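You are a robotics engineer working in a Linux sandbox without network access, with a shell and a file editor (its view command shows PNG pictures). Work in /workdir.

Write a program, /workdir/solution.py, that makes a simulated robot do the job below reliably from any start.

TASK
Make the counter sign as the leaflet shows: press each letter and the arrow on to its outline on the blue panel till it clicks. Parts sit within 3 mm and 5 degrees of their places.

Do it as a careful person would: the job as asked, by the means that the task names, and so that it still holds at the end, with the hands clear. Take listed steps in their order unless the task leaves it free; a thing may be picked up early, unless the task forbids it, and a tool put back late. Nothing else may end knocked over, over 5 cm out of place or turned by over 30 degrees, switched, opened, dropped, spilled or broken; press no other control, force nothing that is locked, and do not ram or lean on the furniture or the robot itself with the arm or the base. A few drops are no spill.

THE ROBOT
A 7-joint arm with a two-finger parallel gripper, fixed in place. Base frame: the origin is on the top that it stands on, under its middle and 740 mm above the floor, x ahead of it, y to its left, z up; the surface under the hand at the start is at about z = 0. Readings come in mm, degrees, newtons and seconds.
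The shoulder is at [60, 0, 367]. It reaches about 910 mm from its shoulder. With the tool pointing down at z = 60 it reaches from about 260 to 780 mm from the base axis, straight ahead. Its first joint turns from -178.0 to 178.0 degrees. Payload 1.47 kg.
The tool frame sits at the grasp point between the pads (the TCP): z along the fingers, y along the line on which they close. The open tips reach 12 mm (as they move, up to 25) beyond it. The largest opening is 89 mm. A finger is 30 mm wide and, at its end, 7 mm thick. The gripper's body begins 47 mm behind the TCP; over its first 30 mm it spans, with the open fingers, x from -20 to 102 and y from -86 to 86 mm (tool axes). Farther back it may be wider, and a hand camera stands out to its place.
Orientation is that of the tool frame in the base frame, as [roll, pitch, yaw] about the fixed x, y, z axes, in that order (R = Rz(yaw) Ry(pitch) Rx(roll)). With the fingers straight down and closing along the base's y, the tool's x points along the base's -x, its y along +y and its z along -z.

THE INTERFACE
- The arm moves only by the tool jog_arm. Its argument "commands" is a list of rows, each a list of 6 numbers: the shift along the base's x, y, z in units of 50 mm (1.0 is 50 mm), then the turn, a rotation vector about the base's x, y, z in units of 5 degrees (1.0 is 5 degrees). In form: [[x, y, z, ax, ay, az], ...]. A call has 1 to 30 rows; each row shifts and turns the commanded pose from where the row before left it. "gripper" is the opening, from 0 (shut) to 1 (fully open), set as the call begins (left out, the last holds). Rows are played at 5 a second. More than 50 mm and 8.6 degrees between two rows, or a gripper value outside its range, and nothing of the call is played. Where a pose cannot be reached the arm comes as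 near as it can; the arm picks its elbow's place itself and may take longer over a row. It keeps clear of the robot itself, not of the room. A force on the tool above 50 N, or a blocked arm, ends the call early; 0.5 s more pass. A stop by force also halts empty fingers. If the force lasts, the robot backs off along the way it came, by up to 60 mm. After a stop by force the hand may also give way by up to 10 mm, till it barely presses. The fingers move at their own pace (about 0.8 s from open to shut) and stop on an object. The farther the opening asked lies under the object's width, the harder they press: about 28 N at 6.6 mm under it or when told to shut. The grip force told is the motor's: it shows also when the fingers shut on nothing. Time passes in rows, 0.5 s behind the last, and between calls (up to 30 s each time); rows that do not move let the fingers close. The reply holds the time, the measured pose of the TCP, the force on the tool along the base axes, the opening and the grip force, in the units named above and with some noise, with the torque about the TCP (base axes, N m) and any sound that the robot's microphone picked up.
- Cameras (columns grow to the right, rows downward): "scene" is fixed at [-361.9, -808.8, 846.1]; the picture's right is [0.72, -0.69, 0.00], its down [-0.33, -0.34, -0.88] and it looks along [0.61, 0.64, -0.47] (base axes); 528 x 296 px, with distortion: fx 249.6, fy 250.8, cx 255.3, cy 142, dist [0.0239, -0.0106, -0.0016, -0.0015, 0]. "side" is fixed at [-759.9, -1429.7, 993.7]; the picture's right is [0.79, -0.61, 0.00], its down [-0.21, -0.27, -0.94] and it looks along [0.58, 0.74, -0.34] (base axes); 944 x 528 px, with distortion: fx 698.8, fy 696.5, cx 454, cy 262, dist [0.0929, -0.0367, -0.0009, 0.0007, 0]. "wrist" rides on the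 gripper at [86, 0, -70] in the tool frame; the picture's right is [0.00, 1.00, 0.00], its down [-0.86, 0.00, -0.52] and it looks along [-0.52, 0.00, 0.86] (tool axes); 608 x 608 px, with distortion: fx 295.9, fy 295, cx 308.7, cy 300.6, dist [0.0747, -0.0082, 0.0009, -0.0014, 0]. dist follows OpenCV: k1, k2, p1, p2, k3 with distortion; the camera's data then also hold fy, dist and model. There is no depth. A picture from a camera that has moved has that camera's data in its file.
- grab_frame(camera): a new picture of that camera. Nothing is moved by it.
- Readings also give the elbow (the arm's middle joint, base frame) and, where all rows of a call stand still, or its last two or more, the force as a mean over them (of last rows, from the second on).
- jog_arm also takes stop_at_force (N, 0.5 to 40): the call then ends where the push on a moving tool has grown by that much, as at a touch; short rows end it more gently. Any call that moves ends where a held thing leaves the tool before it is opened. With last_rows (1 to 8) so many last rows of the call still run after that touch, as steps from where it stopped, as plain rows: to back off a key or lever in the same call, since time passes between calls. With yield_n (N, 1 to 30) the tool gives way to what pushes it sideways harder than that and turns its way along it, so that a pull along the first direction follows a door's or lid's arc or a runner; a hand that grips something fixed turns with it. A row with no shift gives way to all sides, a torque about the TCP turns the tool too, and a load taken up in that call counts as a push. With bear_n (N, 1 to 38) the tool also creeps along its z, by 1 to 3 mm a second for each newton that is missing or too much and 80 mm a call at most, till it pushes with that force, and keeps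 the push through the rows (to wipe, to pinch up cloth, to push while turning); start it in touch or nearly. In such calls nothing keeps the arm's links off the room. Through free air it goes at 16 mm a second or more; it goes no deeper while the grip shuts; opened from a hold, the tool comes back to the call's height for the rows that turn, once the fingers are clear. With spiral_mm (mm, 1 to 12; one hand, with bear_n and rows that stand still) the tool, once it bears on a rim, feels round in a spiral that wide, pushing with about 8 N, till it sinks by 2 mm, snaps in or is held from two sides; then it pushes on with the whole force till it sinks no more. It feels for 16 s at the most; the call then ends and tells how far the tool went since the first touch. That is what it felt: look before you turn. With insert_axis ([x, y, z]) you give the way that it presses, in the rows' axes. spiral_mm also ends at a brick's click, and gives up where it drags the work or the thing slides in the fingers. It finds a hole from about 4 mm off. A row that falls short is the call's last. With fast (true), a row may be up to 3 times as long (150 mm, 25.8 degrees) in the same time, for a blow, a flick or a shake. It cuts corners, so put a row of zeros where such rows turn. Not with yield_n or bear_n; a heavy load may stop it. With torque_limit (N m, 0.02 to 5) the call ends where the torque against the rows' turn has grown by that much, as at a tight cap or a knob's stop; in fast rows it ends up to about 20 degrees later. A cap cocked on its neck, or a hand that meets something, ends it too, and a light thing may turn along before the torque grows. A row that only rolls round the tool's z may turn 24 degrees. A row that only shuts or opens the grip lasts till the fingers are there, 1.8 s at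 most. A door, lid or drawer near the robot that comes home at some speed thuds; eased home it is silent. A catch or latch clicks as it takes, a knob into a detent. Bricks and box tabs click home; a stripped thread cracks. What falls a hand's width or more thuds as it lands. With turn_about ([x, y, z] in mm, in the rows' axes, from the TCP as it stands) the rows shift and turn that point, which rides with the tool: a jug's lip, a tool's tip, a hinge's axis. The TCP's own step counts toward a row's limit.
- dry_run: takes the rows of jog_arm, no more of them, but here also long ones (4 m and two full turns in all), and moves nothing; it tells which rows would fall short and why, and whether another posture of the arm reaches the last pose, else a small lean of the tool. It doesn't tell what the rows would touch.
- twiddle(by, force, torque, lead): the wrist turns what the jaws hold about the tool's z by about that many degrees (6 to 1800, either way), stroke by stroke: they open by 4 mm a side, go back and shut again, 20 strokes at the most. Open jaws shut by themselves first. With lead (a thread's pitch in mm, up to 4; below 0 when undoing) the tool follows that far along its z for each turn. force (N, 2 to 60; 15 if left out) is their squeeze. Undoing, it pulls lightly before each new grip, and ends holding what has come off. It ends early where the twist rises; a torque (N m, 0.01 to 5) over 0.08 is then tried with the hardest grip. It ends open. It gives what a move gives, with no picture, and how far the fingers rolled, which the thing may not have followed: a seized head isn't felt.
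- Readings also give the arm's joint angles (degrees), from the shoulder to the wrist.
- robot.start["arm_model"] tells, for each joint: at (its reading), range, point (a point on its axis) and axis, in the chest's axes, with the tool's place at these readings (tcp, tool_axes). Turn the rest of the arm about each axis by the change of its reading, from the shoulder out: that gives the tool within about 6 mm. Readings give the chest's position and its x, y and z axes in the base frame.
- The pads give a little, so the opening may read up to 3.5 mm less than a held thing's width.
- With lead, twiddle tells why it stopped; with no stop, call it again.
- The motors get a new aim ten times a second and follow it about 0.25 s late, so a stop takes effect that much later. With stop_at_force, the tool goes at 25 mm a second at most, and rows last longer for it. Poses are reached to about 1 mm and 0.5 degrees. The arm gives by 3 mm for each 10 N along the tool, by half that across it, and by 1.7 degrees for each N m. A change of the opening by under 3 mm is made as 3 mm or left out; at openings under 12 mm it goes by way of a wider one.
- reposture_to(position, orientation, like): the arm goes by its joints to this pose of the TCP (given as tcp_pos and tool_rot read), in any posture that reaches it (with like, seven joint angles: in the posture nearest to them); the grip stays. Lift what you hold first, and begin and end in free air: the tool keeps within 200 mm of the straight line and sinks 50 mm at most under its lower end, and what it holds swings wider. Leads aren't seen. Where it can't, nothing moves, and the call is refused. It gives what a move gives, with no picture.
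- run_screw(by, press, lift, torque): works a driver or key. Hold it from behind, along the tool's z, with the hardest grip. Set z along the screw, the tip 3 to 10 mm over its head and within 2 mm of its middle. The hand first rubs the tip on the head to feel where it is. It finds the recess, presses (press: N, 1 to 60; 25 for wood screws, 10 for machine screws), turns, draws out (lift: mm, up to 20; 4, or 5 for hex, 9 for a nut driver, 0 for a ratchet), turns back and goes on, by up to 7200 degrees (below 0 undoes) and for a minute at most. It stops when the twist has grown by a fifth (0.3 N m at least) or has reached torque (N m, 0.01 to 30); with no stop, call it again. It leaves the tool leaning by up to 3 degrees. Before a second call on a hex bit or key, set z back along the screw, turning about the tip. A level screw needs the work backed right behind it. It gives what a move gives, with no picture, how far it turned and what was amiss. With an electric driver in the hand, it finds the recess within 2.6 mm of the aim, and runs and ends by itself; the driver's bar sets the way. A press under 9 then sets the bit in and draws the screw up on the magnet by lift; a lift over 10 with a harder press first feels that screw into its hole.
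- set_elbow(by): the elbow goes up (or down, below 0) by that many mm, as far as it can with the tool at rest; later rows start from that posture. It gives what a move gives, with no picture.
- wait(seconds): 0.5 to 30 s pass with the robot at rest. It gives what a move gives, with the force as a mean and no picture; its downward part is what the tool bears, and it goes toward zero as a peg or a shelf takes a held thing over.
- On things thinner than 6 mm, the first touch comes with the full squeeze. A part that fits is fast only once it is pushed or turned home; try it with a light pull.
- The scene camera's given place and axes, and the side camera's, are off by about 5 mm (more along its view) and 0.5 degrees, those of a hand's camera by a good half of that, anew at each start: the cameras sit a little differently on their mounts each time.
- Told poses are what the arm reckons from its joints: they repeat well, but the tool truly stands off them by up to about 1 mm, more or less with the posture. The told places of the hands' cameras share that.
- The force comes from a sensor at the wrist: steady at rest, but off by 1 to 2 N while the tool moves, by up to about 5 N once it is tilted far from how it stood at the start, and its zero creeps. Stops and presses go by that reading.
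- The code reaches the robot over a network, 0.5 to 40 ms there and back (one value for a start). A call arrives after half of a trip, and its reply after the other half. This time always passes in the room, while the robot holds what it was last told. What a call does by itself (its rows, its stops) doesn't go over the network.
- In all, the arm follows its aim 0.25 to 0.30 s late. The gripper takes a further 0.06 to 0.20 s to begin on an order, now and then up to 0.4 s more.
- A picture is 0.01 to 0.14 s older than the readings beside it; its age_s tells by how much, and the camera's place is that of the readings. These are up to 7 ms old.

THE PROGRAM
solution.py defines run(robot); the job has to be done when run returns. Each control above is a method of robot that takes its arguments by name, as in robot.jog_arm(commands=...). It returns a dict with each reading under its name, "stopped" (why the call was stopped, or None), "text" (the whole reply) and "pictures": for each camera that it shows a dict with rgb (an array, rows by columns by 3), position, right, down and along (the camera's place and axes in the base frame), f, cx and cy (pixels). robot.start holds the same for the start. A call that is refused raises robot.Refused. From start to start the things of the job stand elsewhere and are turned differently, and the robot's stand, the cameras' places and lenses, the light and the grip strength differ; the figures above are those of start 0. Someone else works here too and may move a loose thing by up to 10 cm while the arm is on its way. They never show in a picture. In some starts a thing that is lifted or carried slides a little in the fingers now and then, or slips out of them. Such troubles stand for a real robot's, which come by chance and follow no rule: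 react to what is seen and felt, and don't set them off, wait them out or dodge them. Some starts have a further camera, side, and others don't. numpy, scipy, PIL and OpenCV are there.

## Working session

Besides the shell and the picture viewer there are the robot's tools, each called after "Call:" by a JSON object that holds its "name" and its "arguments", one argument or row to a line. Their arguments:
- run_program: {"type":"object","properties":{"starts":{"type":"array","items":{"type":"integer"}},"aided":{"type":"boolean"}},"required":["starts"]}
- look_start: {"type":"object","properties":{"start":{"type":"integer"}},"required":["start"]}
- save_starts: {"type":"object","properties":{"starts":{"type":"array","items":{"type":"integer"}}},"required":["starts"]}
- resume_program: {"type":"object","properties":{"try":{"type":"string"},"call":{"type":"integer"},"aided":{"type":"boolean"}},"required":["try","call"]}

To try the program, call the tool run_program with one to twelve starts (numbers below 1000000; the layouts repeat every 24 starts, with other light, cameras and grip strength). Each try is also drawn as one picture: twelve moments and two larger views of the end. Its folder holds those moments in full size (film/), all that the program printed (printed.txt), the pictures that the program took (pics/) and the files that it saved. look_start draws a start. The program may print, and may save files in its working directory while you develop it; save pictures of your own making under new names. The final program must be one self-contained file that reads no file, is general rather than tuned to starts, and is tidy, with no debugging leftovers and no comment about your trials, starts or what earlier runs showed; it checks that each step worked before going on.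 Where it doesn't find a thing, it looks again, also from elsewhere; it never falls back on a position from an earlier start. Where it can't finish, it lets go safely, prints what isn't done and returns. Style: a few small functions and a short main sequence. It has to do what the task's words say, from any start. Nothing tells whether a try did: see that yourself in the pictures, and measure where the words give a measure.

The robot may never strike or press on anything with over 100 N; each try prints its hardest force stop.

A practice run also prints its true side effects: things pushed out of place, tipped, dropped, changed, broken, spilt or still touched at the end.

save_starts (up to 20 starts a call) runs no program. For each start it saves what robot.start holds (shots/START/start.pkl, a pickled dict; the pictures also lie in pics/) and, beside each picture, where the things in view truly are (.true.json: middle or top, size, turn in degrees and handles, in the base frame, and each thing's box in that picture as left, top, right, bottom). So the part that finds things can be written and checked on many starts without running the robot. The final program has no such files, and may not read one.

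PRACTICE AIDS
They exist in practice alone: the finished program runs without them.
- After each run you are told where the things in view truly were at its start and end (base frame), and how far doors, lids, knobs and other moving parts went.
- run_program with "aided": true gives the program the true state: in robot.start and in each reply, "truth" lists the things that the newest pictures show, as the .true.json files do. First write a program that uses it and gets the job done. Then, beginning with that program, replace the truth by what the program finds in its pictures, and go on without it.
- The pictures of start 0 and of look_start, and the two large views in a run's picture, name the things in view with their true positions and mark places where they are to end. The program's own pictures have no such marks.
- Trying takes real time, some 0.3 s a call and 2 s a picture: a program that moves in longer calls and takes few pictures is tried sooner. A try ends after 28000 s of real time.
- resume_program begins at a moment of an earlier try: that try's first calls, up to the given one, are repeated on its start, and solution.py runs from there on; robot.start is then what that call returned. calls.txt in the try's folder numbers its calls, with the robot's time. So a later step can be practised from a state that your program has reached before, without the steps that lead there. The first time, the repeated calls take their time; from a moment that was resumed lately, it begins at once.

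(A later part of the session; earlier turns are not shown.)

View /workdir/runs/024_start1209/film.png

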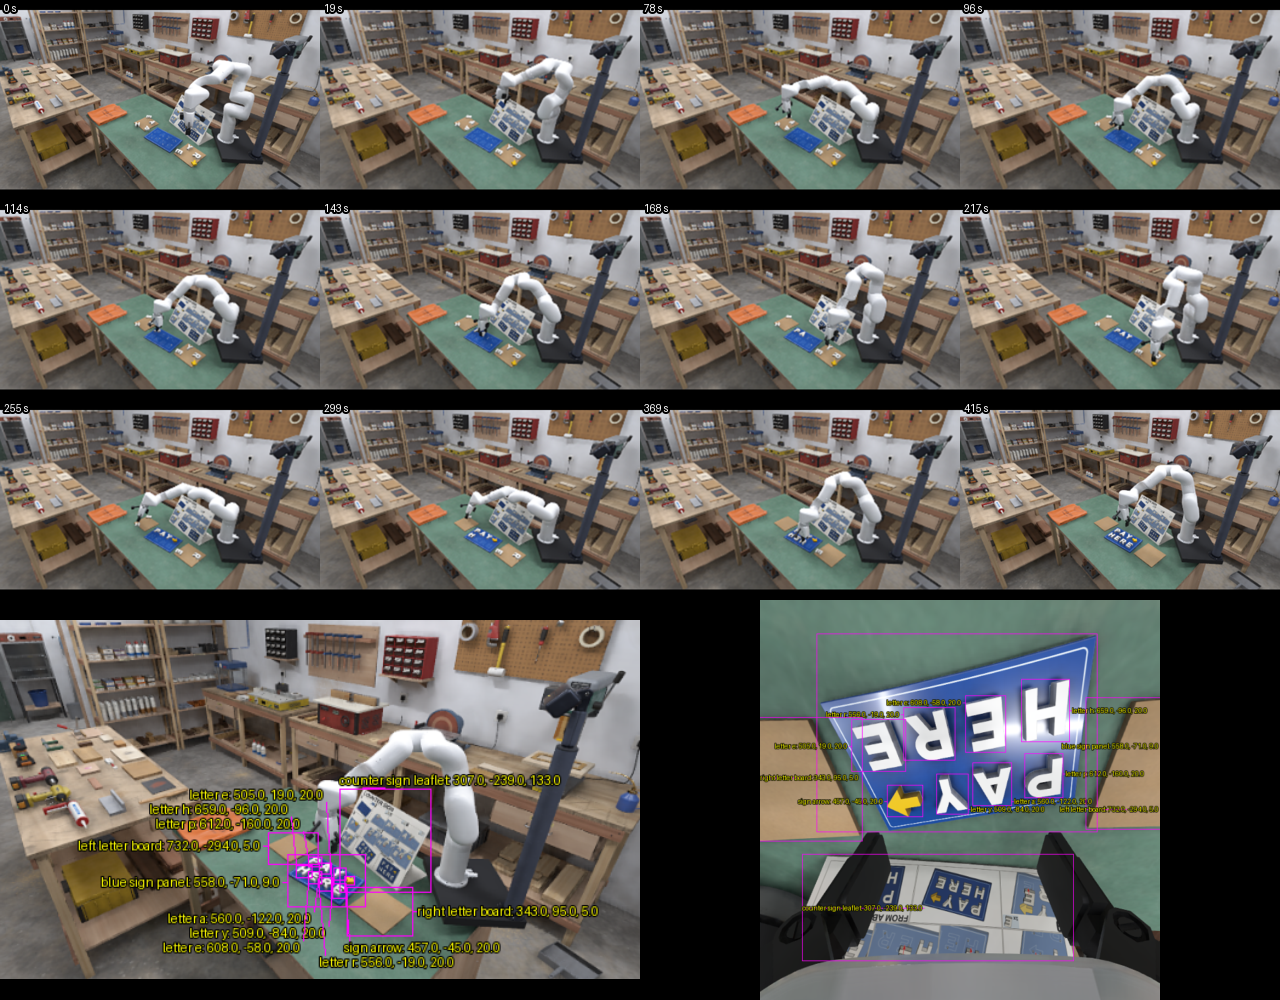

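```bash
cd /workdir && ls runs/024_start1209 runs/024_start1209/film && cat runs/024_start1209/printed.txt && head -c 3000 runs/024_start1209/calls.txt && wc -l runs/024_start1209/calls.txt
```

```text
runs/024_start1209:
calls.txt
film
film.png
pics
printed.txt
solution.py

runs/024_start1209/film:
00_0s.png
01_19s.png
02_78s.png
03_96s.png
04_114s.png
05_143s.png
06_168s.png
07_217s.png
08_255s.png
09_299s.png
10_369s.png
11_415s.png
The sign is made: all parts have clicked home.
1 1.0 s jog_arm
2 4.6 s reposture_to
3 4.6 s grab_frame
4 7.5 s reposture_to
5 7.6 s grab_frame
6 9.9 s reposture_to
7 10.0 s grab_frame
8 13.0 s reposture_to
9 13.0 s grab_frame
10 15.9 s dry_run
11 18.8 s jog_arm
12 20.8 s jog_arm
13 20.9 s grab_frame
14 21.5 s dry_run
15 23.6 s jog_arm
16 24.7 s set_elbow
17 24.7 s grab_frame
18 25.4 s dry_run
19 27.4 s jog_arm
20 28.4 s set_elbow
21 30.1 s jog_arm
22 30.2 s grab_frame
23 60.2 s dry_run
24 62.0 s jog_arm
25 62.0 s grab_frame
26 77.8 s dry_run
27 80.6 s jog_arm
28 82.4 s jog_arm
29 83.8 s jog_arm
30 83.8 s grab_frame
31 84.7 s dry_run
32 85.7 s jog_arm
33 86.5 s jog_arm
34 88.7 s jog_arm
35 90.4 s jog_arm
36 91.7 s jog_arm
37 91.7 s dry_run
38 94.1 s jog_arm
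39 96.2 s jog_arm
40 97.4 s set_elbow
41 97.5 s grab_frame
42 97.6 s dry_run
43 98.4 s jog_arm
44 98.4 s grab_frame
45 99.3 s jog_arm
46 101.5 s jog_arm
47 103.0 s jog_arm
48 104.2 s jog_arm
49 105.6 s jog_arm
50 105.6 s grab_frame
51 107.6 s jog_arm
52 107.6 s dry_run
53 108.6 s jog_arm
54 111.2 s jog_arm
55 112.2 s jog_arm
56 113.2 s jog_arm
57 114.2 s jog_arm
58 115.1 s jog_arm
59 116.1 s jog_arm
60 117.1 s jog_arm
61 118.1 s jog_arm
62 119.0 s jog_arm
63 120.4 s jog_arm
64 122.0 s dry_run
65 124.0 s jog_arm
66 125.7 s jog_arm
67 127.1 s jog_arm
68 127.2 s grab_frame
69 127.7 s dry_run
70 128.8 s jog_arm
71 129.6 s jog_arm
72 131.7 s jog_arm
73 133.4 s jog_arm
74 134.8 s jog_arm
75 134.8 s dry_run
76 137.0 s jog_arm
77 137.0 s grab_frame
78 137.2 s dry_run
79 138.0 s jog_arm
80 138.0 s grab_frame
81 138.9 s jog_arm
82 141.1 s jog_arm
83 142.7 s jog_arm
84 143.8 s jog_arm
85 145.0 s jog_arm
86 145.0 s grab_frame
87 147.1 s jog_arm
88 147.1 s dry_run
89 147.9 s jog_arm
90 150.5 s jog_arm
91 151.5 s jog_arm
92 152.4 s jog_arm
93 153.4 s jog_arm
94 154.4 s jog_arm
95 155.4 s jog_arm
96 156.3 s jog_arm
97 157.3 s jog_arm
98 158.7 s jog_arm
99 160.3 s jog_arm
100 160.3 s dry_run
101 162.5 s jog_arm
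102 162.6 s grab_frame
103 165.5 s dry_run
104 166.6 s jog_arm
105 167.8 s jog_arm
106 167.8 s grab_frame
107 168.5 s dry_run
108 169.5 s jog_arm
109 170.2 s jog_arm
110 172.4 s jog_arm
111 174.1 s jog_arm
112 175.3 s jog_arm
113 175.4 s dry_run
114 177.5 s jog_arm
115 177.6 s grab_frame
116 177.7 s dry_run
117 178.5 s jog_arm
118 178.5 s grab_frame
119 179.4 s jog_arm
120 181.5 s jog_arm
121 195.4 s jog_arm
122 196.6 s jog_arm
123 197.8 s jog_arm
124 198.9 s jog_arm
125 199.0 s grab_frame
126 200.9 s jog_arm
127 201.0 s dry_run
128 201.8 s jog_arm
129 204.3 s jog_arm
130 205.3 s jog_arm
131 206.3 s jog_arm
132 207.3 s jog_arm
133 208.2 s jog_arm
134 209.2 s jog_arm
135 210.6 s jog_arm
136 212.6 s dry_run
137 214.9 s jog_arm
138 216.3 s jog_arm
139 216.3 s grab_frame
140 217.5 s dry_run
141 218.4 s jog_arm
142 219.2 s jog_arm
143 221.4 s jog_arm
144 223.1 s jog_arm
145 224.3 s jog_arm
146 224.3 s dry_run
147 226.3 s jog_arm
148 228.3 s jog_arm
149 228.3 s grab_frame
150 228.5 s dry_run
151 229.2 s jog_arm
152 229.3 s grab_frame
153 230.2 s jog_arm
1318 runs/024_start1209/calls.txt
```

```bash
cd /workdir && sed -n 1,700p solution.py
```

```text
"""Assemble the PAY HERE counter sign: find each part, set it on its studs and press it home."""
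import re
from dataclasses import dataclass
from functools import lru_cache
from itertools import islice, product

import cv2
import numpy as np
from scipy import ndimage
from scipy.optimize import least_squares
from scipy.spatial.transform import Rotation

# ---------------------------------------------------------------- poses (4 x 4; mm and degrees)


def pose(rotation=np.eye(3), position=(0, 0, 0)):
    matrix = np.eye(4)
    matrix[:3, :3], matrix[:3, 3] = rotation, position
    return matrix


def shift(x=0.0, y=0.0, z=0.0):
    return pose(position=(x, y, z))


def spin(x=0.0, y=0.0, z=0.0):
    return pose(Rotation.from_rotvec([x, y, z], degrees=True).as_matrix())


def twist(six):
    return shift(*six[:3]) @ spin(*six[3:])


def untwist(matrix):
    return np.r_[matrix[:3, 3], Rotation.from_matrix(matrix[:3, :3]).as_rotvec(degrees=True)]


def inverse(matrix):
    return pose(matrix[:3, :3].T, -matrix[:3, :3].T @ matrix[:3, 3])


def carry(matrix, points):
    return np.asarray(points) @ matrix[:3, :3].T + matrix[:3, 3]


def gap(first, second):
    """Distance and angle between two poses."""
    six = untwist(inverse(first) @ second)
    return np.linalg.norm(six[:3]), np.linalg.norm(six[3:])


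def close(first, second, distance, angle):
    return bool(np.all(np.less(gap(first, second), (distance, angle))))


def heading(matrix):
    return np.degrees(np.arctan2(matrix[1, 0] - matrix[0, 1], matrix[0, 0] + matrix[1, 1]))


def tilt(matrix):
    return np.degrees(np.arccos(np.clip(matrix[2, 2], -1, 1)))


def slant(matrix):
    """The tilt of a flat thing, whichever side is up."""
    return min(tilt(matrix), 180 - tilt(matrix))


def levelled(matrix, z):
    return shift(*matrix[:2, 3], z) @ spin(z=heading(matrix))


def wrap(degrees):
    return (degrees + 180) % 360 - 180


def unit(vectors):
    return vectors / (np.linalg.norm(vectors, axis=-1, keepdims=True) + 1e-12)


def grid(*axes):
    return np.stack(np.meshgrid(*axes, indexing="ij"), -1).reshape(-1, len(axes)).astype(float)


# ---------------------------------------------------------------- the kit


def arc(x, y, radius, first, last, count):
    angles = np.radians(np.linspace(first, last, count))
    return list(zip(x + radius * np.cos(angles), y + radius * np.sin(angles)))


# Rims run counter-clockwise and holes clockwise, about the middle of each part.
SHAPES = {
    "P": [[(-21, -26), (-9, -26), (-9, -8), *arc(4, 9, 17, -90, 90, 11), (-21, 26)],
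          [(-9, 3.5), (-9, 14.5), *arc(4, 9, 5.5, 90, -90, 6)]],
    "A": [[(-24, -26), (-11, -26), (-7.8, -16), (7.8, -16), (11, -26), (24, -26), (7, 26), (-7, 26)],
          [(-4.7, -6), (0, 9.5), (4.7, -6)]],
    "Y": [[(-6.2, -26), (6.2, -26), (6.2, -4), (23, 26), (8.5, 26), (0, 9), (-8.5, 26), (-23, 26), (-6.2, -4)]],
    "arrow": [[(-23.5, -8), (-0.5, -8), (-0.5, -23), (23.5, 0), (-0.5, 23), (-0.5, 8), (-23.5, 8)]],
    "H": [[(-21, -26), (-9, -26), (-9, -5.5), (9, -5.5), (9, -26), (21, -26), (21, 26), (9, 26), (9, 5.5),
           (-9, 5.5), (-9, 26), (-21, 26)]],
    "E": [[(-19, -26), (19, -26), (19, -14), (-7, -14), (-7, -5.5), (15, -5.5), (15, 5.5), (-7, 5.5), (-7, 14),
           (19, 14), (19, 26), (-19, 26)]],
    "R": [[(-22, -26), (-10, -26), (-10, -8), (-2, -8), (8, -26), (22, -26), *arc(3, 9, 17, -61, 90, 10), (-22, 26)],
          [(-10, 3.5), (-10, 14.5), *arc(3, 9, 5.5, 90, -90, 6)]],
}
# The leaflet's steps in their order: part, and its place on the panel.
STEPS = [("P", -96, 40), ("A", -32, 40), ("Y", 32, 40), ("arrow", 96.5, 40),
         ("H", -96, -40), ("E", -32, -40), ("R", 33, -40), ("E", 96, -40)]
# The half turn that brings a part's back up and leaves its shape as it was, where there is one.
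SYMMETRY = {"A": spin(y=180), "Y": spin(y=180), "H": spin(y=180), "E": spin(180), "arrow": spin(180)}
HALF = 8.0                  # half of a part's thickness
PANEL_TOP, STUD, BOARD_TOP = 12.0, 6.0, 9.0
PANEL_HALF = np.array([145.0, 95.0])
BORDER = [(-139.7, -89.7), (139.7, -89.7), (139.7, 89.7), (-139.7, 89.7)]
OUTLINE_INSET = 0.85
PRINT_SCALE = np.array([286 / 290, 186 / 190, 1])       # the print stops short of the panel's rim


def along_loops(loops, spacing, margin):
    """Points along polygon sides, clear of the corners, and their outward normals."""
    points, normals = [], []
    for loop in map(np.array, loops):
        for first, second in zip(loop, np.roll(loop, -1, 0)):
            length = np.linalg.norm(second - first)
            count = max(1, int((length - 2 * margin) / spacing + 1))
            for part in (np.linspace(margin, length - margin, count) / length if count > 1 else [0.5]):
                points.append([*(first + part * (second - first)), 0])
                normals.append([(second - first)[1] / length, (first - second)[0] / length, 0])
    return np.array(points), np.array(normals)


@lru_cache(None)
def depth_map(name):
    """Signed distance into a part's face, at 4 cells a millimetre."""
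    face = np.zeros((641, 641), np.uint8)
    cv2.fillPoly(face, [np.int32(np.array(loop) * 64 + 5120) for loop in SHAPES[name]], 1, shift=4)
    return (ndimage.distance_transform_edt(face) - ndimage.distance_transform_edt(1 - face)) / 4


def depth_in(name, points):
    cells = np.clip(np.rint(points[..., :2] * 4).astype(int) + 320, 0, 640)
    return depth_map(name)[cells[..., 1], cells[..., 0]]


def corners(name):
    return np.array([(x, y, z) for x, y in SHAPES[name][0] for z in (-HALF, HALF)])


@lru_cache(None)
def prism_edges(name):
    """Points on a part's top, bottom and upright edges: place, direction and the normals of both sides."""
    points, normals = along_loops(SHAPES[name], 1.5, 1.2)
    tangents = np.cross([0, 0, 1], normals)
    rows = [np.c_[points + (0, 0, z), tangents, normals, normals] for z in (HALF, -HALF)]
    for loop in SHAPES[name]:
        sides = along_loops([loop], 1e3, 0)[1]
        for corner, before, after in zip(loop, np.roll(sides, 1, 0), sides):
            rows.append([[*corner, z, 0, 0, 1, *before, *after] for z in np.linspace(-6, 6, 7)])
    return np.split(np.vstack(rows), 4, axis=1)


def seen_edges(name, eye):
    """The edges of a part that an eye sees: place, direction, outward normal, and which lie against the background."""
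    points, tangents, before, after = prism_edges(name)
    side = (1, 1, np.sign(eye[2]))
    rays, normals = eye * side - points, unit(before + after)
    contour = (np.sum(rays * before, 1) > 0) != (np.sum(rays * after, 1) > 0)
    heights = np.linspace(-HALF, HALF, 17) - points[:, 2:]
    path = (points + 0.9 * normals)[:, None] + heights[..., None] * (rays / rays[:, 2:])[:, None]
    inside = depth_in(name, path) > 0
    keep = ~(inside & (heights > 0)).any(1) & (contour | (tangents[:, 2] == 0))
    return points[keep] * side, tangents[keep], normals[keep], ~inside.any(1)[keep]


@lru_cache(None)
def printed_lines(step):
    """Points and normals of the outline printed for a step, or of the panel's border for None."""
    if step is None:
        points, normals = along_loops([BORDER], 2.5, 8)
    else:
        name, x, y = STEPS[step]
        points, normals = along_loops(SHAPES[name], 2.5, 2.5)
        points = points - OUTLINE_INSET * normals + (x, y, 0)
    return points * PRINT_SCALE, normals


def seat(step):
    """Where a step's part sits, in the frame of the panel's face."""
    return shift(*STEPS[step][1:], HALF)


# ---------------------------------------------------------------- seeing


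class View:
    """A picture with its camera; `mount` corrects the camera's told place."""

    def __init__(self, picture, mount=np.eye(4)):
        axes = np.array([picture["right"], picture["down"], picture["along"]]).T
        self.told = pose(Rotation.from_matrix(axes).as_matrix(), picture["position"])
        self.eye = self.told @ mount
        self.focal = np.array([picture["f"], picture.get("fy", picture["f"])])
        self.centre = np.array([picture["cx"], picture["cy"]])
        self.dist = picture.get("dist", np.zeros(5))
        self.rgb = cv2.GaussianBlur(np.float32(picture["rgb"]), (0, 0), 0.7)
        red, green, blue = cv2.split(self.rgb)
        low, high = self.rgb.min(2), self.rgb.max(2)
        self.white = low - 0.7 * (high - low)
        self.yellow = np.minimum(red, green) - 1.3 * blue
        self.ink = (2 * red + green) / 3
        self.blue = np.clip((blue - green) / (0.4 * green + 5), 0, 1)
        self.table = np.float32((green > 1.15 * red) & (green > blue) & (green > 35))
        self.level = np.median(green[self.table > 0] if self.table.mean() > 0.03 else green[:len(green) // 2])
        dark = ndimage.binary_opening((high < 0.5 * self.level) & (high - low < 0.18 * self.level), iterations=3)
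        dark[int(self.centre[1] + 0.78 * self.focal[1]):] = True
        patches = ndimage.label(dark)[0]
        self.hand = np.float32(patches == patches[-1, 0])       # the dark patch that joins the picture's foot
        pale = cv2.morphologyEx(np.float32(low > 0.65 * high), cv2.MORPH_OPEN, np.ones((11, 11)))
        self.covered = np.maximum(self.hand, pale)

    def channel(self, name):
        return self.yellow if name == "arrow" else self.white

    def pixels(self, points):
        local = carry(inverse(self.eye), points)
        x, y = np.moveaxis(np.clip(local[..., :2] / np.maximum(local[..., 2:], 1e-3), -1.6, 1.6), -1, 0)
        k1, k2, p1, p2, k3 = self.dist
        r2 = x * x + y * y
        gain = 1 + r2 * (k1 + r2 * (k2 + r2 * k3))
        bent = np.stack([x * gain + 2 * p1 * x * y + p2 * (r2 + 2 * x * x),
                         y * gain + 2 * p2 * x * y + p1 * (r2 + 2 * y * y)], -1)
        return bent * self.focal + self.centre

    def read(self, image, pixels, outside=np.nan):
        pixels = np.float32(pixels)
        return cv2.remap(image, pixels[..., 0], pixels[..., 1], cv2.INTER_LINEAR, borderValue=(outside,) * 3)

    def flatten(self, image, plane, half, cell):
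        """The image as it lies on a plane's square of 2 * half; rows run along its y and columns along its x."""
        y, x = np.mgrid[-half:half + 0.1:cell, -half:half + 0.1:cell]
        return self.read(image, self.pixels(carry(plane, np.stack([x, y, 0 * x], -1))))

    def across(self, place, points, tangents, normals):
        """Pixels of a thing's edge points, and the outward direction across each edge."""
        pixels = self.pixels(carry(place, points))
        ways = unit(self.pixels(carry(place, points + 0.1 * tangents)) - pixels)[:, ::-1] * (1, -1)
        outward = self.pixels(carry(place, points + 0.1 * normals)) - pixels
        return pixels, ways * np.sign(np.sum(ways * outward, 1, keepdims=True))

    def profiles(self, image, pixels, ways, reach):
        """The image across each edge, two samples a pixel."""
        offsets = np.arange(-2 * reach, 2 * reach + 1) / 2
        return self.read(image, pixels[:, None] + offsets[:, None] * ways[:, None])


def peaks(responses, floor):
    """Offset in pixels of each row's best peak, near ones preferred, and how far to trust it."""
    responses = np.nan_to_num(responses)
    left, middle, right = responses[:, :-2], responses[:, 1:-1], responses[:, 2:]
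    offsets = (np.arange(middle.shape[1]) - middle.shape[1] // 2) / 2
    merit = np.sqrt(np.abs(middle)) * ((middle > left) & (middle >= right) & (middle > 0))
    best = (merit / (1 + (offsets / offsets[-1]) ** 2)).argmax(1)
    left, middle, right, merit = (array[np.arange(len(best)), best] for array in (left, middle, right, merit))
    fine = np.clip(0.25 * (left - right) / np.minimum(left - 2 * middle + right, -1e-6), -0.5, 0.5)
    return offsets[best] + fine, np.clip(merit ** 2 / floor - 0.5, 0, 1)


def part_edges(view, name, place, reach):
    """Where the picture shows a part's edges: points, pixels, directions, offsets, trust and outward sign."""
    points, tangents, normals, free = seen_edges(name, carry(inverse(place), view.eye[:3, 3]))
    pixels, ways = view.across(place, points, tangents, normals)
    colour = view.profiles(view.channel(name), pixels, ways, reach + 1)
    light = view.profiles(view.ink, pixels, ways, reach + 1)
    fall, crease = colour[:, :-2] - colour[:, 2:], light[:, :-2] - light[:, 2:]
    offsets, trust = peaks(np.where(free[:, None], fall, np.maximum(crease, -0.5 * crease)), np.where(free, 6, 4))
    shown = view.read(view.hand, (pixels - 3 * ways)[None])[0] < 0.5
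    return [array[shown] for array in (points, pixels, ways, offsets, trust, free * 1.0)]


def panel_lines(view, done, place, reach):
    """Like part_edges, for the panel's border, its open outlines and the parts of the first `done` steps."""
    points, normals = map(np.vstack, zip(*map(printed_lines, [None, *range(done, len(STEPS))])))
    pixels, ways = view.across(place, points, np.cross([0, 0, 1], normals), normals)
    ink = view.profiles(view.ink, pixels, ways, reach + 4)
    left, middle, right = ink[:, :-14], ink[:, 7:-7], ink[:, 14:]
    ridge = np.where(middle > np.maximum(left, right) - 3, middle - (left + right) / 2, 0)
    offsets, trust = peaks(ridge, 10)
    shown = view.profiles(view.covered, pixels, ways, 4).max(1) < 0.5
    found = [[array[shown] for array in (points, pixels, ways, offsets, trust, 0 * trust)]]
    for step in range(done):
        points, *rest = part_edges(view, STEPS[step][0], place @ seat(step), reach)
        found.append([array[::3] for array in (carry(seat(step), points), *rest)])
    return [np.concatenate(arrays) for arrays in zip(*found)]


def align(view, measure, place, slack, reaches):
    """Draw a pose on to measured edges, within `slack` (mm, degrees) of where it begins; also gives the match."""
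    first, swell = place, 0.0
    stiffness = np.diag(1 / np.r_[slack, 0.3] ** 2)
    nudges = [twist(0.01 * row) for row in np.eye(6)]
    for reach in reaches:
        points, pixels, ways, offsets, trust, outward = measure(place, reach)
        if trust.sum() < 20:
            return place, 0.0
        slopes = [np.sum((view.pixels(carry(place @ nudge, points)) - pixels) * ways, 1) / 0.01 for nudge in nudges]
        slopes, moved = np.column_stack([*slopes, outward]), np.r_[untwist(inverse(first) @ place), swell]
        offsets, step = offsets - swell * outward, np.zeros(7)
        for spread in (0.6 * reach, 0.3 * reach, 0.2 * reach):
            weights = trust / (1 + ((offsets - slopes @ step) / spread) ** 2) ** 2 / reach ** 2
            step = np.linalg.solve((slopes.T * weights) @ slopes + stiffness,
                                   (slopes.T * weights) @ offsets - stiffness @ moved)
        place, swell = place @ twist(step[:6]), swell + step[6]
    hits = trust * np.exp(-((offsets - slopes @ step) / 0.8) ** 2)
    return place, hits.sum() / max(len(hits), 130)


def fit_part(view, name, guess, tilt_slack):
    scale = view.focal[0] / np.linalg.norm(guess[:3, 3] - view.eye[:3, 3])
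    wide = max(3, round(3 * scale))
< truncated lines 322-384 >
...G = tipped([0], 1, 45), tipped([19], 6, 36)
OVERTURNED = tipped([180], 1, 45) + tipped([161], 6, 36)
STEEP = tipped([42, 138], 12, 30) + tipped([65, 90, 115], 24, 30)

# ---------------------------------------------------------------- finding

CHART, CHART_HALF, CELL = shift(300), 800, 4.0      # a map of all that the arm can reach
CHART_POINTS = carry(CHART, np.mgrid[0:1, -800:801:CELL, -800:801:CELL][::-1, 0].transpose(1, 2, 0))
LEAFLET_FACE = carry(shift(y=-97) @ spin(63), grid(np.linspace(-195, 195, 27), np.linspace(15, 280, 18), [0]))
SURE, LIKELY, FAINT = 0.72, 0.58, 0.43              # shares of a thing's edges that the picture bears out


@dataclass(eq=False)
class Part:
    name: str
    place: np.ndarray
    match: float
    near: bool = False      # seen from close by


def chart(view, image, z):
    return view.flatten(np.where(view.hand > 0, np.nan, image), CHART @ shift(z=z), CHART_HALF, CELL)


def box_means(image, yaw, *boxes):
    """At each cell of a chart, the weighted sum of its means over turned boxes (left, right, front, back, weight)."""
    x, y, _ = carry(spin(z=-yaw), np.mgrid[0:1, -260:261:CELL, -260:261:CELL][::-1, 0].T).T
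    kernel = np.zeros(x.shape, np.float32)
    for left, right, front, back, weight in boxes:
        inside = (x > left) & (x < right) & (y > front) & (y < back)
        kernel[inside] += weight / inside.sum()
    return cv2.filter2D(np.float32(image), -1, kernel, borderType=cv2.BORDER_CONSTANT)


def best_place(scores, yaw, z):
    _, best, _, (column, row) = cv2.minMaxLoc(scores)
    return shift(*CHART_POINTS[row, column, :2], z) @ spin(z=yaw), best


def search_panel(view, done):
    """The panel's face anywhere in a picture, and its match."""
    blue, (x, y) = np.nan_to_num(chart(view, view.blue, PANEL_TOP), nan=0.3), PANEL_HALF
    boxes = (-x, x, -y, y, 1), (-x - 16, x + 16, -y - 16, y + 16, -1)
    found = [best_place(box_means(blue, yaw, *boxes), yaw, PANEL_TOP) for yaw in range(0, 180, 4)]
    found.sort(key=lambda entry: -entry[1])
    fits = [fit_panel(view, done, place @ spin(z=half)) for place, _ in found[:3] for half in (0, 180)]
    return max(fits, key=lambda fit: fit[1])


def printed_face(views, leaflet):
    """How much the pictures show a printed page where this leaflet's face would be, up to 1."""
    facing = [view for view in views if carry(inverse(leaflet), view.eye[:3, 3]) @ (0, -0.89, 0.45) > 150]
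    pixels = [view.pixels(carry(leaflet, LEAFLET_FACE))[None] for view in facing]
    seen = np.vstack([np.zeros((1, 3))] + [view.read(cv2.merge([view.blue, view.table, view.hand]), at)[0]
                                           for view, at in zip(facing, pixels)])
    blue, table, _ = seen[seen[:, 2] == 0].mean(0)
    return min(blue / 0.12, 1) - 3 * table


def bare_table(views):
    return np.nan_to_num([chart(view, view.table, 0) for view in views]).max(0)


def search_leaflet(views, panel):
    """The leaflet near the panel, and its score: its footprint is paper from all sides, with bare table before it."""
    bare = bare_table(views)
    paper = np.array([chart(view, np.clip(2.5 * view.white / view.level - 1.7, 0, 1), 0) for view in views])
    paper = (1 - bare) * np.nansum(paper, 0) / np.maximum(np.isfinite(paper).sum(0), 1)
    to_panel, found = panel[:3, 3] - CHART_POINTS, []
    for yaw in range(0, 360, 3):
        scores = box_means(paper, yaw, (-210, 210, -97, 97, 1.5)) + box_means(
            bare, yaw, (-210, 210, -117, -97, 0.6), (-230, -210, -97, -57, 0.2), (210, 230, -97, -57, 0.2),
            (-210, 210, -97, -57, -1), (-210, 210, -97, 97, -1))
        near = (to_panel @ spin(z=yaw)[:3, 1] < -140) & (np.linalg.norm(to_panel, axis=2) < 500)
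        place, score = best_place(scores * near, yaw, 0)
        found.append((place, score + printed_face(views, place)))
    return max(found, key=lambda entry: entry[1])


def in_sight(view, points, leaflet):
    """Which points the picture shows, hidden neither by the hand nor by the leaflet."""
    paths = np.linspace(points, view.eye[:3, 3], 40).reshape(-1, 3)
    clear = leaflet_distance(paths, leaflet).reshape(40, -1).min(0) > 8
    return clear & (view.read(view.hand, view.pixels(points)[None])[0] < 0.5)


def kin(name):
    """The parts that have this one's colour."""
    return ["arrow"] if name == "arrow" else list("PAYHER")


def spots(view, panel, leaflet):
    """Small white or yellow things on the table: where each is, and the parts that it could be."""
    on_table = ndimage.gaussian_filter(np.nan_to_num(chart(view, view.table, 0)), 70 / CELL) > 0.08
    on_table |= np.linalg.norm(CHART_POINTS - panel[:3, 3], axis=2) < 350
    found = []
    for image, share, names in ((view.white, 1.05, kin("P")), (view.yellow, 0.45, kin("arrow"))):
        mask = np.nan_to_num(chart(view, np.float32(image > share * view.level), BOARD_TOP + HALF + 4))
        heaps = ndimage.gaussian_filter(mask, 13 / CELL) - ndimage.gaussian_filter(mask, 30 / CELL)
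        tops = (heaps > 0.13) & (heaps == ndimage.maximum_filter(heaps, 13)) & on_table
        points = CHART_POINTS[tops] + (0, 0, BOARD_TOP + HALF)
        found += [(point, names) for point in points if in_sight(view, point[None], leaflet)[0]]
    return found


def merit(part):
    """A shape that explains more edges wins, as an R over the P in it; a tilt has to earn its keep."""
    doubt = np.interp(slant(part.place), [4, 6, 30, 40, 70, 80], [0, 0.04, 0.04, 0.1, 0.1, 0])
    return (part.match - 0.45 - doubt) * len(prism_edges(part.name)[0]) ** 0.8


def solid_part(view, name, place, match):
    """The part that a fit stands for: printed outlines are none, and a side with sockets is the back."""
    blue, sockets, back = read_face(view, name, place)
    if sockets == (0 if back else 2) and name in SYMMETRY:
        place = place @ SYMMETRY[name]
    return Part(name, place, match if blue < 0.3 else 0)


def name_part(view, point, names, known=(), wanted=None):
    """The part that fits best at a point: turned as a known one was, lying or leaning, or the wanted one any way."""
    as_before = [part.place[:3, :3] for part in known]
    as_before += [max(LYING + OVERTURNED[:45], key=lambda flat: np.sum(flat * turn)) for turn in as_before]
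    fits = []
    for rotations in filter(None, (as_before, LYING, LEANING)):
        fits += [solid_part(view, name, *fit) for name in names for fit in match_part(view, name, point, rotations)]
        best = max(fits, key=merit)
        if best.match > SURE:
            names = [best.name]
        if best.match > 0.85:
            break
    for rotations, middle in ((OVERTURNED, point), (STEEP, point + (0, 0, 7))):
        if wanted and max(fits, key=merit).match < SURE:
            fits += [solid_part(view, wanted, *fit) for fit in match_part(view, wanted, middle, rotations, keep=8)]
    return max(fits, key=merit)


def solve_mount(sights):
    """The camera's offset on its mount that makes these (view, panel) pairs agree; the panel; the worst miss."""
    first = levelled(sights[0][1], PANEL_TOP)

    def panel(unknown):
        return first @ shift(*unknown[6:8]) @ spin(z=unknown[8])

    def misses(unknown):
        seen = [view.told @ twist(unknown[:6]) @ inverse(view.eye) @ place for view, place in sights]
        offsets = [untwist(inverse(panel(unknown)) @ place) / (0.4, 0.4, 0.4, 0.1, 0.1, 0.1) for place in seen]
        return np.hstack([unknown[:6] / (4, 4, 4, 0.3, 0.3, 0.3), *offsets])

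    result = least_squares(misses, np.zeros(9))
    return twist(result.x[:6]), panel(result.x), np.abs(result.fun).max()

# ---------------------------------------------------------------- the arm

SHOULDER = np.array([60.0, 0.0, 367.0])
MAST = np.array([-100.0, 175.0])
UPPER_ARM, FOREARM, WRIST_OFFSET, HAND_LENGTH = 297.7, 351.2, 76.0, 247.0
FLIP = spin(180)            # turns an upright frame into one with the fingers down
OPEN = 88.9
CAMERA = np.array([86.0, 0.0, -70.0])
CARRY, HIGH = 42.0, 380.0   # heights that clear all that lies about, and all that stands


class Trouble(Exception):
    """A step did not work out; the message says which."""


def cheapest(options, missing):
    """The option of least cost out of (option, cost) pairs."""
    option, cost = min(options, key=lambda pair: pair[1], default=(None, np.inf))
    if cost == np.inf:
        raise Trouble(missing)
    return option


def tip_length(width):
    """How far the fingertips reach beyond the TCP at an opening."""
    return np.interp(width, [0, 13, 27, 40, 51, 59, 71, 89], [24.8, 25.2, 25, 24, 22.7, 21.1, 18.4, 12.3])


@lru_cache(999)
def finger_points(width):
    tips = grid(np.linspace(-15, 15, 9), [0, 3.3, 6.5], [0, -6, -13, -20])
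    backs = grid(np.linspace(-15, 15, 5), [0, 12.5], [-20, -32, -45])
    finger = np.vstack([tips, backs, grid([-18, 0, 18], [20], [-45])]) + (0, width / 2, tip_length(width))
    return np.vstack([finger, finger * (1, -1, 1)])


BODY = np.vstack([grid([-22, 0, 22], np.linspace(-86, 86, 7), [-47, -77]),
                  grid([-40, 0, 40], np.linspace(-60, 60, 5), [-85, -120, -160]),
                  grid([50, 75, 102], [-45, 0, 45], [-47, -75, -105])])


def hand_points(width):
    return np.vstack([finger_points(width)[::2], BODY])


def azimuth(point):
    return np.degrees(np.arctan2(point[1], point[0] - SHOULDER[0]))


def tool_pose(point, roll=0.0, lean=0.0):
    """Fingers down at a point, leaning outward by `lean`; at roll 0 the camera is on the far side."""
    return shift(*point) @ spin(z=azimuth(point)) @ spin(y=-lean) @ spin(z=roll) @ FLIP


def lookout(way, lean):
    """A pose high above everything, towards an azimuth."""
    return tool_pose(carry(shift(SHOULDER[0]) @ spin(z=way), [460, 0, HIGH]), 0, lean)


def attitude(tool):
    """A tool's lean (a rotation vector) and roll, seen from the shoulder."""
    upright = spin(z=-azimuth(tool[:3, 3])) @ tool @ FLIP
    roll = heading(upright)
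    return untwist(upright @ spin(z=-roll))[3:], roll


def limbs(tool):
    """Wrist and elbow for a tool pose with the elbow up, and the wrist's distance from the shoulder."""
    flange = carry(tool, [0, 0, -HAND_LENGTH])
    outward = unit((flange - SHOULDER) * (1, 1, 0))
    wrist = flange - WRIST_OFFSET * unit(outward - tool[:3, 2] * (outward @ tool[:3, 2]))
    span = np.linalg.norm(wrist - SHOULDER)
    line, foot = (wrist - SHOULDER) / span, (span ** 2 + UPPER_ARM ** 2 - FOREARM ** 2) / (2 * span)
    rise = np.sqrt(max(UPPER_ARM ** 2 - foot ** 2, 0)) * unit(np.array([0, 0, 1]) - line * line[2])
    return wrist, SHOULDER + foot * line + rise, span


def plain_posture(tool):
    """Rough joint angles for a tool pose with the elbow straight above."""
    wrist, elbow, _ = limbs(tool)
    outward = spin(z=azimuth(tool[:3, 3]))[:3, 0]
    upper, fore, hand = (np.degrees(np.arctan2(link @ outward, link[2]))
                         for link in (elbow - SHOULDER, wrist - elbow, tool[:3, 2]))
    upper, fore = upper - 10.2, fore % 360 + 12.8
    return np.array([azimuth(tool[:3, 3]), upper, 0, fore - upper, 0, hand % 360 - fore, -attitude(tool)[1]])


def strain(tool):
    """How awkward a pose is for the arm; infinite where it is out of reach."""
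    span, (lean, roll) = limbs(tool)[2], attitude(tool)
    if not 140 < span < 646 or abs(roll) > 168:
        return np.inf
    excess = [(span - 600) / 40, (190 - span) / 18, (abs(lean[0]) - 32) / 4, -plain_posture(tool)[5] / 10]
    return (np.linalg.norm(lean) / 20) ** 2 + (roll / 130) ** 4 + np.sum(np.maximum(excess, 0) ** 2)


def box_distance(points, low, high):
    beyond = np.maximum(np.subtract(low, points), np.subtract(points, high))
    return np.linalg.norm(np.maximum(beyond, 0), axis=1) + np.minimum(beyond.max(1), 0)


def leaflet_distance(points, leaflet):
    """The leaflet is a wedge whose printed face looks along its -y."""
    x, y, z = carry(inverse(leaflet), points).T
    return np.maximum.reduce([np.abs(x) - 210, z - 265, y - 97, -97 - y, 0.451 * z - 0.893 * (y + 97)])


def stand_distance(points):
    column = np.hypot(*(points - SHOULDER)[:, :2].T) - 66
    return np.minimum(box_distance(points, (-135, -125, 68), (135, 225, 100)), column)


def clearance(tool, hand, leaflet):
    """Spare room, beyond the safety margins, between the arm and the leaflet, the robot's stand or the table."""
    hand, flange, (wrist, elbow, _) = carry(tool, hand), carry(tool, [0, 0, -HAND_LENGTH]), limbs(tool)
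    arm = np.vstack([np.linspace(carry(tool, [0, 0, -130]), flange, 4), np.linspace(flange, wrist, 3),
                     np.linspace(wrist, elbow, 6)])
    return min(stand_distance(hand).min() - 5, wrist[2] - 100, np.linalg.norm(elbow[:2] - MAST) - 135,
               leaflet_distance(hand, leaflet).min() - 20, leaflet_distance(arm, leaflet).min() - 70)


def lowest(tool, hand):
    return carry(tool, hand)[:, 2].min()


def sweep(first, last, stride, curved=False):
    """Poses from one to another, a row apart, rolling the way that the wrist can; straight or round the shoulder."""
    ends = []
    for tool in (first, last):
        x, y, z = tool[:3, 3]
        place = (azimuth((x, y)), np.hypot(x - SHOULDER[0], y)) if curved else (x, y)
        ends.append(np.hstack([place, z, *attitude(tool)]))
    for count in (1, 2, 3, 4, 6, 8, 10, 13, 16, 20, 25, 30, 40, 60):
        poses = []
        for a, b, z, *lean, roll in np.linspace(*ends, count + 1):
            point = carry(spin(z=a), [b, 0, z]) + (SHOULDER[0], 0, 0) if curved else (a, b, z)
            poses.append(shift(*point) @ spin(z=azimuth(point)) @ spin(*lean) @ spin(z=roll) @ FLIP)
        if all(close(*pair, stride, 8) for pair in zip(poses, poses[1:])):
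            break
    return poses[1:]


def routes(first, last, hand, leaflet, stride):
    """The ways between two poses that are clear of everything, low ones first."""
    least = min(0, clearance(first, hand, leaflet) - 2, clearance(last, hand, leaflet) - 2)
    floor = min(CARRY, lowest(first, hand), lowest(last, hand)) - 3
    tightest = min(170, limbs(first)[2], limbs(last)[2]) - 12
    for height, curved in product((0, 80, 120, 170, 240, 320), (False, True)):
        raised = [shift(z=max(0, height - tool[2, 3])) @ tool for tool in (first, last)]
        across = sweep(*raised, stride, curved)
        if height and limbs(raised[1])[2] > 640:
            across = [tool for tool in across if limbs(tool)[2] <= 640] or [raised[0]]
        up = sweep(first, raised[0], stride) if height > first[2, 3] else []
        poses = up + across + (sweep(across[-1], last, stride) if height > last[2, 3] else [])
        if all(tightest < limbs(tool)[2] < 648 and clearance(tool, hand, leaflet) >= least
               and lowest(tool, hand) >= floor for tool in poses):
            yield poses


class Arm:
    """The robot, moved by poses."""

    def __init__(self, robot):
        self.robot, self.mount, self.clicks = robot, np.eye(4), 0
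        self.hold = None        # the tool's pose in the frame of the part that it holds
```

```bash
cd /workdir && sed -n 700,1030p solution.py
```

```text
        self.hold = None        # the tool's pose in the frame of the part that it holds
        self.stuck = False      # the last way could not be followed to its end
        self.focus = SHOULDER   # where the part in work was last known to be
        self.note(robot.start)

    def note(self, reply):
        self.tool = pose(Rotation.from_euler("xyz", reply["tool_rot"], degrees=True).as_matrix(), reply["tcp_pos"])
        self.width = reply["gripper_width"]
        self.force, self.torque = np.array(reply["force"]), np.array(reply["moment"])
        self.elbow, self.joints = np.array(reply["elbow"]), np.array(reply["joint angles"])
        self.clicks += len(re.findall(r"heard:.*(?:snap|click)", reply["text"]))
        if self.hold is not None:
            self.focus = (self.tool @ inverse(self.hold))[:3, 3]
            if self.width < 8 or "left the tool" in (reply["stopped"] or ""):
                self.hold, self.stuck = None, False
                raise Trouble("the part slipped out of the fingers")
        return reply

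    def call(self, control, **arguments):
        try:
            return getattr(self.robot, control)(**arguments)
        except self.robot.Refused as refusal:
            raise Trouble(f"the robot refused a move ({refusal})") from refusal

    def shape(self):
        """Points on the hand and on what it holds, in the tool's frame."""
        load = [] if self.hold is None else carry(inverse(self.hold), grid([-24, 24], [-26, 26], [-HALF, HALF]))
        return np.vstack([hand_points(self.width), *load])

    def rows(self, poses):
        return np.round([[*((last - first)[:3, 3] / 50), *(untwist(last @ inverse(first))[3:] / 5)]
                         for first, last in zip([self.tool, *poses], poses)], 5).tolist()

    def play(self, poses, **options):
        """Move through poses; True if the move was stopped."""
        return bool(self.note(self.call("jog_arm", commands=self.rows(poses), **options))["stopped"])

    def line(self, goal, step=20.0, **options):
        """Move straight to a near pose; True if the move was stopped."""
        six = untwist(inverse(self.tool) @ goal)
        count = min(int(max(np.linalg.norm(six[:3]) / step, np.linalg.norm(six[3:]) / 6)) + 1, 30)
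        return self.play([self.tool @ twist(six * (k + 1) / count) for k in range(count)], **options)

    def rise(self, height):
        """Go straight up till all of the hand and its load is at least this high."""
        self.line(shift(z=max(0, height - lowest(self.tool, self.shape()))) @ self.tool, 14)

    def descend(self, goal, height, step, force):
        """Come straight down on to a pose from a height above it, stopping at a touch."""
        heights = np.linspace(height, 0, int(height / step) + 2)
        return self.play([shift(z=z) @ goal for z in heights], stop_at_force=force)

    def reaches(self, poses):
        """Whether the arm could move through these poses."""
        some = poses[::-len(poses) // 30][::-1]
        return "fall short" not in self.call("dry_run", commands=self.rows(some))["text"]

    def way_to(self, goal, leaflet):
        """A clear way to a pose, if possible one that the robot knows it can follow."""
        ways = []
        for poses in islice(routes(self.tool, goal, self.shape(), leaflet, 45 if self.hold is None else 30), 5):
            if self.reaches(poses):
                return poses
            ways.append(poses)
        return cheapest(((poses, len(poses)) for poses in ways), "there is no clear way")

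    def travel(self, goal, leaflet):
        """Go to a pose clear of everything, keeping the elbow above the arm and the joints unwound."""
        if self.hold is None and (self.stuck or np.abs(self.joints[[2, 4]]).max() > 65):
            self.look_out(np.clip(azimuth(self.tool[:3, 3]), -90, 90), 0)
        self.stuck = True
        poses = self.way_to(goal, leaflet)
        for piece in np.array_split(poses, len(poses) // 9 + 1):
            if self.play(list(piece)):
                raise Trouble("the arm was stopped on its way")
            if np.linalg.norm(self.elbow - limbs(self.tool)[1]) > 70:
                self.note(self.call("set_elbow", by=250))
            if not close(self.tool, piece[-1], 4, 2):
                self.line(piece[-1])
            if not close(self.tool, piece[-1], 20, 8):
                raise Trouble("a pose is out of reach")
        self.stuck = False

    def look_out(self, way, lean):
        """Go straight up and then by the joints to a lookout, ending with the elbow straight above."""
        if self.tool[2, 3] < HIGH - 10:
            self.line(shift(z=HIGH - self.tool[2, 3]) @ self.tool, 40)
        tool = lookout(way, lean)
        angles = Rotation.from_matrix(tool[:3, :3]).as_euler("xyz", degrees=True)
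        self.note(self.call("reposture_to", position=tool[:3, 3].tolist(), orientation=angles.tolist(),
                            like=plain_posture(tool).tolist()))

    def grip(self, width):
        self.hold = None
        self.play([self.tool], gripper=float(np.clip(width / OPEN, 0, 1)))

    def look(self):
        return View(self.call("grab_frame", camera="wrist")["pictures"]["wrist"], self.mount)


# ---------------------------------------------------------------- planning

TIP_RISE = 3.0              # of the fingertips above a part's back
GAPE = 14.0                 # how much wider than a part the fingers open to take it
HOVER = 55.0
MIRROR_Z, MIRROR_Y = np.diag([1, 1, -1, 1]), np.diag([1, -1, 1, 1])


@dataclass(eq=False)
class Pinch:
    tool: np.ndarray        # in the part's frame
    width: float
    cost: float
    turn: float             # of the closing line against the part


def pinch_at(rim, angle, lean, offset):
    """The pinch of a rim whose closing line is turned by `angle`, or None where the pads would find no hold."""
    low_corner = (-15 * np.sign(lean), 0, 0)
    tips = shift(offset, 0, TIP_RISE - HALF) @ spin(y=-lean) @ FLIP @ shift(*np.negative(low_corner))
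    covered = []
    for z, margin in ((HALF, -2), (HALF - 7, 1.5)):
        x, _, beyond = carry(inverse(tips), rim + (0, 0, z)).T
        covered.append((np.abs(x) < 15 - margin) & (beyond < -margin))
    if not covered[1].any():
        return None
    low, high = rim[covered[0], 1].min(), rim[covered[0], 1].max()
    near, far = (rim[covered[1] & (np.abs(rim[:, 1] - side) < 0.5), 0] for side in (low, high))
    if not (near.size and far.size and 11 < high - low < 66):
        return None
    lever = min(near.max() - far.min(), far.max() - near.min())
    middle = (max(near.min(), far.min()) + min(near.max(), far.max())) / 2
    insecure = 2.5 * np.exp(-lever / 4) + (middle / 25) ** 2 + ((tips[0, 3] - middle) / 25) ** 2
    hidden = (min(lean, 0) / 18) ** 2 + 3 * (high - low < 25)
    tool = spin(z=angle) @ shift(y=(low + high) / 2) @ tips @ shift(z=-tip_length(high - low))
    return Pinch(tool, high - low, insecure + hidden, angle) if lever > -3 else None


@lru_cache(None)
def pinches(name):
    """The best hold on a part's rim for each closing line and each lean about that line."""
    rim, found = along_loops(SHAPES[name][:1], 0.5, 0)[0], []
    for angle, lean in product(range(0, 360, 6), (-32, -24, -12, 0, 12, 22, 32, 42, 52, 62)):
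        turned = carry(spin(z=-angle), rim)
        holds = list(filter(None, (pinch_at(turned, angle, lean, offset) for offset in range(-26, 27, 2))))
        found += sorted(holds, key=lambda hold: hold.cost)[:1]
    return found


def holds_for(part):
    """The pinches from a part's upper side, each moved up as far as keeps the fingertips off the table."""
    found = []
    for pinch in pinches(part.name):
        upper, back = (np.eye(4), np.eye(4)) if tilt(part.place) < 90 else (MIRROR_Z, MIRROR_Y)
        tool = part.place @ upper @ pinch.tool @ back
        lift = np.clip(3 - min(lowest(tool, finger_points(pinch.width + gape)) for gape in (0, GAPE)), 0, 4.5)
        found.append(Pinch(upper @ shift(z=lift) @ pinch.tool @ back, pinch.width, pinch.cost + 0.3 * lift, pinch.turn))
    return found


def tippings(name, hold, width):
    """Poses in which to let go a part held by its back, with costs: the farther over and the lower, the better."""
    for angle in (64, 72, 80, 88, -64, -72, -80, -88):
        place = spin(*angle * unit(hold[:3, 1] * (1, 1, 0)))
        place = shift(z=-lowest(place, corners(name))) @ place
        if tilt(place @ hold @ FLIP) < 66:
            fall = max(0, 17 - lowest(place @ hold, BODY), 6 - lowest(place @ hold, finger_points(width + GAPE)))
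            yield shift(z=fall) @ place, (angle / 25) ** 2 - 6 + (fall / 12) ** 2


def hand_room(tool, width, others, panel):
    """The least distance from the hand, at this opening, to the panel or any of the other parts."""
    fingers, body = carry(tool, finger_points(width)), carry(tool, BODY)
    room = box_distance(carry(inverse(panel), fingers), (*-PANEL_HALF, -50), (*PANEL_HALF, -2)).min()
    for other in others:
        local, apart = carry(inverse(other.place), fingers), body - other.place[:3, 3]
        room = min(room, np.maximum(-depth_in(other.name, local), np.abs(local[:, 2]) - HALF).min(),
                   np.maximum(np.hypot(*apart[:, :2].T) - 45, apart[:, 2] - 20).min())
    return room


def seated_parts(panel, step):
    """What stands on the panel beside a step's place: the parts before it, and studs where the later ones go."""
    return [Part(STEPS[other][0], panel @ seat(other) @ shift(z=0 if other < step else STUD - 2 * HALF - 2), 1)
            for other in range(len(STEPS)) if other != step]


def effort(tool, width, others, panel, leaflet):
    """The cost of coming down to a pose with the fingers among other parts; infinite where it can't be done."""
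    above, hand = shift(z=HOVER) @ tool, hand_points(width)
    cost = max(strain(tool), strain(above))
    if cost == np.inf or lowest(tool, BODY) < 13 or lowest(tool, hand) < 2:
        return np.inf
    room, spare = hand_room(tool, width, others, panel), min(clearance(at, hand, leaflet) for at in (tool, above))
    if room < 1 or spare < -12:
        return np.inf
    return cost + (max(5 - room, 0) / 2) ** 2 + (max(10 - spare, 0) / 10) ** 2


def pokes(point):
    """Tool poses that put the end of the shut fingers on a point, each with the cost of its lean."""
    for roll, lean in product(range(-160, 161, 10), (-20, -12, -6, 0, 6, 12, 20, 30)):
        tool = tool_pose(point, roll, lean)
        tips = carry(tool, finger_points(0))
        end = tips[tips[:, 2] < tips[:, 2].min() + 0.5].mean(0)
        yield shift(*(point - end)) @ tool, np.abs(tool[2, :2]) @ (25, 12)


def viewpoints(point, distance, rolls, leaflet):
    """Tool poses from which the camera sees a point above the fingertips, each with its cost."""
    spot = CAMERA + distance * carry(spin(y=-20), [0, 0, 1])
    for roll, lean in product(rolls, (-15, 0, 12, 25, 38)):
        tool = tool_pose(point, roll, lean) @ shift(*-spot)
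        sight = np.linspace(point, carry(tool, CAMERA), 15)
        if strain(tool) < np.inf and leaflet_distance(sight, leaflet).min() > 25 and lowest(tool, hand_points(0)) > 60:
            spare = clearance(tool, hand_points(OPEN), leaflet)
            if spare > 0:
                yield tool, strain(tool) + max(30 - spare, 0) / 30


def turning(first, last):
    """The cost of rolling the hand from one pose to another."""
    return abs(attitude(first)[1] - attitude(last)[1]) / 300


# ---------------------------------------------------------------- the bench and what lies on it

SURVEYS = [(24, (72, 24, -24, -72)), (10, (-96, -48, 0, 48, 96))]       # lean, and azimuths
ALL_ROLLS = range(-150, 151, 25)
RIM = np.array([(0, 0, 0), (30, 0, 0), (-30, 0, 0), (0, 30, 0), (0, -30, 0)])
NEAR = 330.0                # the camera sees a part well from within this distance


class Bench:
    """What is known of the things on the table, kept up to date by looking."""

    def __init__(self, arm):
        self.arm, self.panel, self.leaflet, self.bare = arm, None, None, None
        self.loose, self.done = [], 0
        self.viewed = []        # the last poses that pictures were taken from
        self.source = SHOULDER  # where the last part was first taken from

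    def survey(self):
        """Look round from high above for the panel and the leaflet; calibrate the camera; note the loose parts."""
        arm, views, fits = self.arm, [], []
        for lean, azimuths in SURVEYS:
            for way in sorted(azimuths, reverse=azimuth(arm.tool[:3, 3]) > 0):
                arm.look_out(way, lean)
                views.append(arm.look())
                fits.append(search_panel(views[-1], self.done))
            self.panel, match = max(fits, key=lambda fit: fit[1])
            self.leaflet, score = search_leaflet(views, self.panel)
            if match > LIKELY and score > 2.1:
                break
        else:
            raise Trouble("the panel or the leaflet is not to be seen")
        surveyed = self.panel
        self.calibrate()
        for view in views:
            view.eye = view.told @ arm.mount
            self.scan(view, 650)
        self.bare, self.leaflet = bare_table(views), search_leaflet(views, surveyed)[0]

    def calibrate(self):
        """Find how the camera sits on its mount from views of the panel at three rolls."""
        sights = []
        for rolls in 3 * [range(-130, -69, 15), range(-30, 31, 15), range(70, 131, 15)]:
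            view = self.see_panel(rolls)
            sights = [*sights[-2:], (view, fit_panel(view, self.done, self.panel, (10, 10, 10, 2, 2, 5))[0])]
            if len(sights) == 3:
                mount, panel, miss = solve_mount(sights)
                if miss < 4:
                    self.arm.mount, self.panel = mount, panel
                    return
        raise Trouble("the views of the panel do not agree")

    def view(self, point, distance=240, rolls=ALL_ROLLS):
        """A picture of a point from a handy side not used lately, or None if the camera can't get there."""
        arm = self.arm
        for far in (distance, distance + 80, distance + 160):
            options = [(tool, cost + turning(arm.tool, tool) + 2 * sum(close(tool, old, 70, 40) for old in self.viewed))
                       for tool, cost in viewpoints(point, far, rolls, self.leaflet)]
            if options:
                if arm.hold is None and arm.width < OPEN - 5:
                    arm.grip(OPEN)
                self.viewed.append(cheapest(options, "no view"))
                arm.travel(self.viewed[-1], self.leaflet)
                return arm.look()
        return None

    def track_panel(self, view):
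        """Update the panel's place from a picture; False if the picture does not show it there."""
        place, match = fit_panel(view, self.done, self.panel)
        if match > LIKELY:
            self.panel = levelled(place, place[2, 3])
        return match > LIKELY

    def see_panel(self, rolls=ALL_ROLLS):
        """A picture of the whole panel, wherever it has been moved."""
        for distance, sides in ((260, rolls), (360, rolls), (360, ALL_ROLLS), (360, ALL_ROLLS)):
            view = self.view(self.panel[:3, 3], distance, sides)
            if view is not None:
                self.panel = max((self.panel, LIKELY), search_panel(view, self.done), key=lambda fit: fit[1])[0]
                if self.track_panel(view):
                    return view
        raise Trouble("the panel is not to be seen")

    def scan(self, view, reach, wanted=None):
        """Renew the loose parts within reach of the camera that a picture shows."""
        def distance(point):
            return np.linalg.norm(point - view.eye[:3, 3])

        def plain(point):
            return distance(point) < reach and in_sight(view, point + RIM, self.leaflet).all()

        def taken(point):
            parts = [part.place for part in self.loose] + [self.panel @ seat(step) for step in range(self.done)]
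            return any(np.linalg.norm((place[:3, 3] - point)[:2]) < 33 for place in parts)

        shown = [part for part in self.loose if plain(part.place[:3, 3])]
        self.loose = [part for part in self.loose if part not in shown]
        looks = [(part.place[:3, 3], kin(part.name), [part]) for part in shown]
        for point, names, known in looks + [(*spot, []) for spot in spots(view, self.panel, self.leaflet)]:
            if distance(point) < reach and not taken(point):
                part = name_part(view, point, names, known, wanted if plain(point) else None)
                enough = FAINT if slant(part.place) > 70 else LIKELY       # a part on its edge shows little
                part.near = distance(point) < NEAR and plain(part.place[:3, 3]) and part.match > enough
                if part.match > (enough if known else FAINT) and not taken(part.place[:3, 3]):
                    self.loose.append(part)

    def inspect(self, point, wanted):
```

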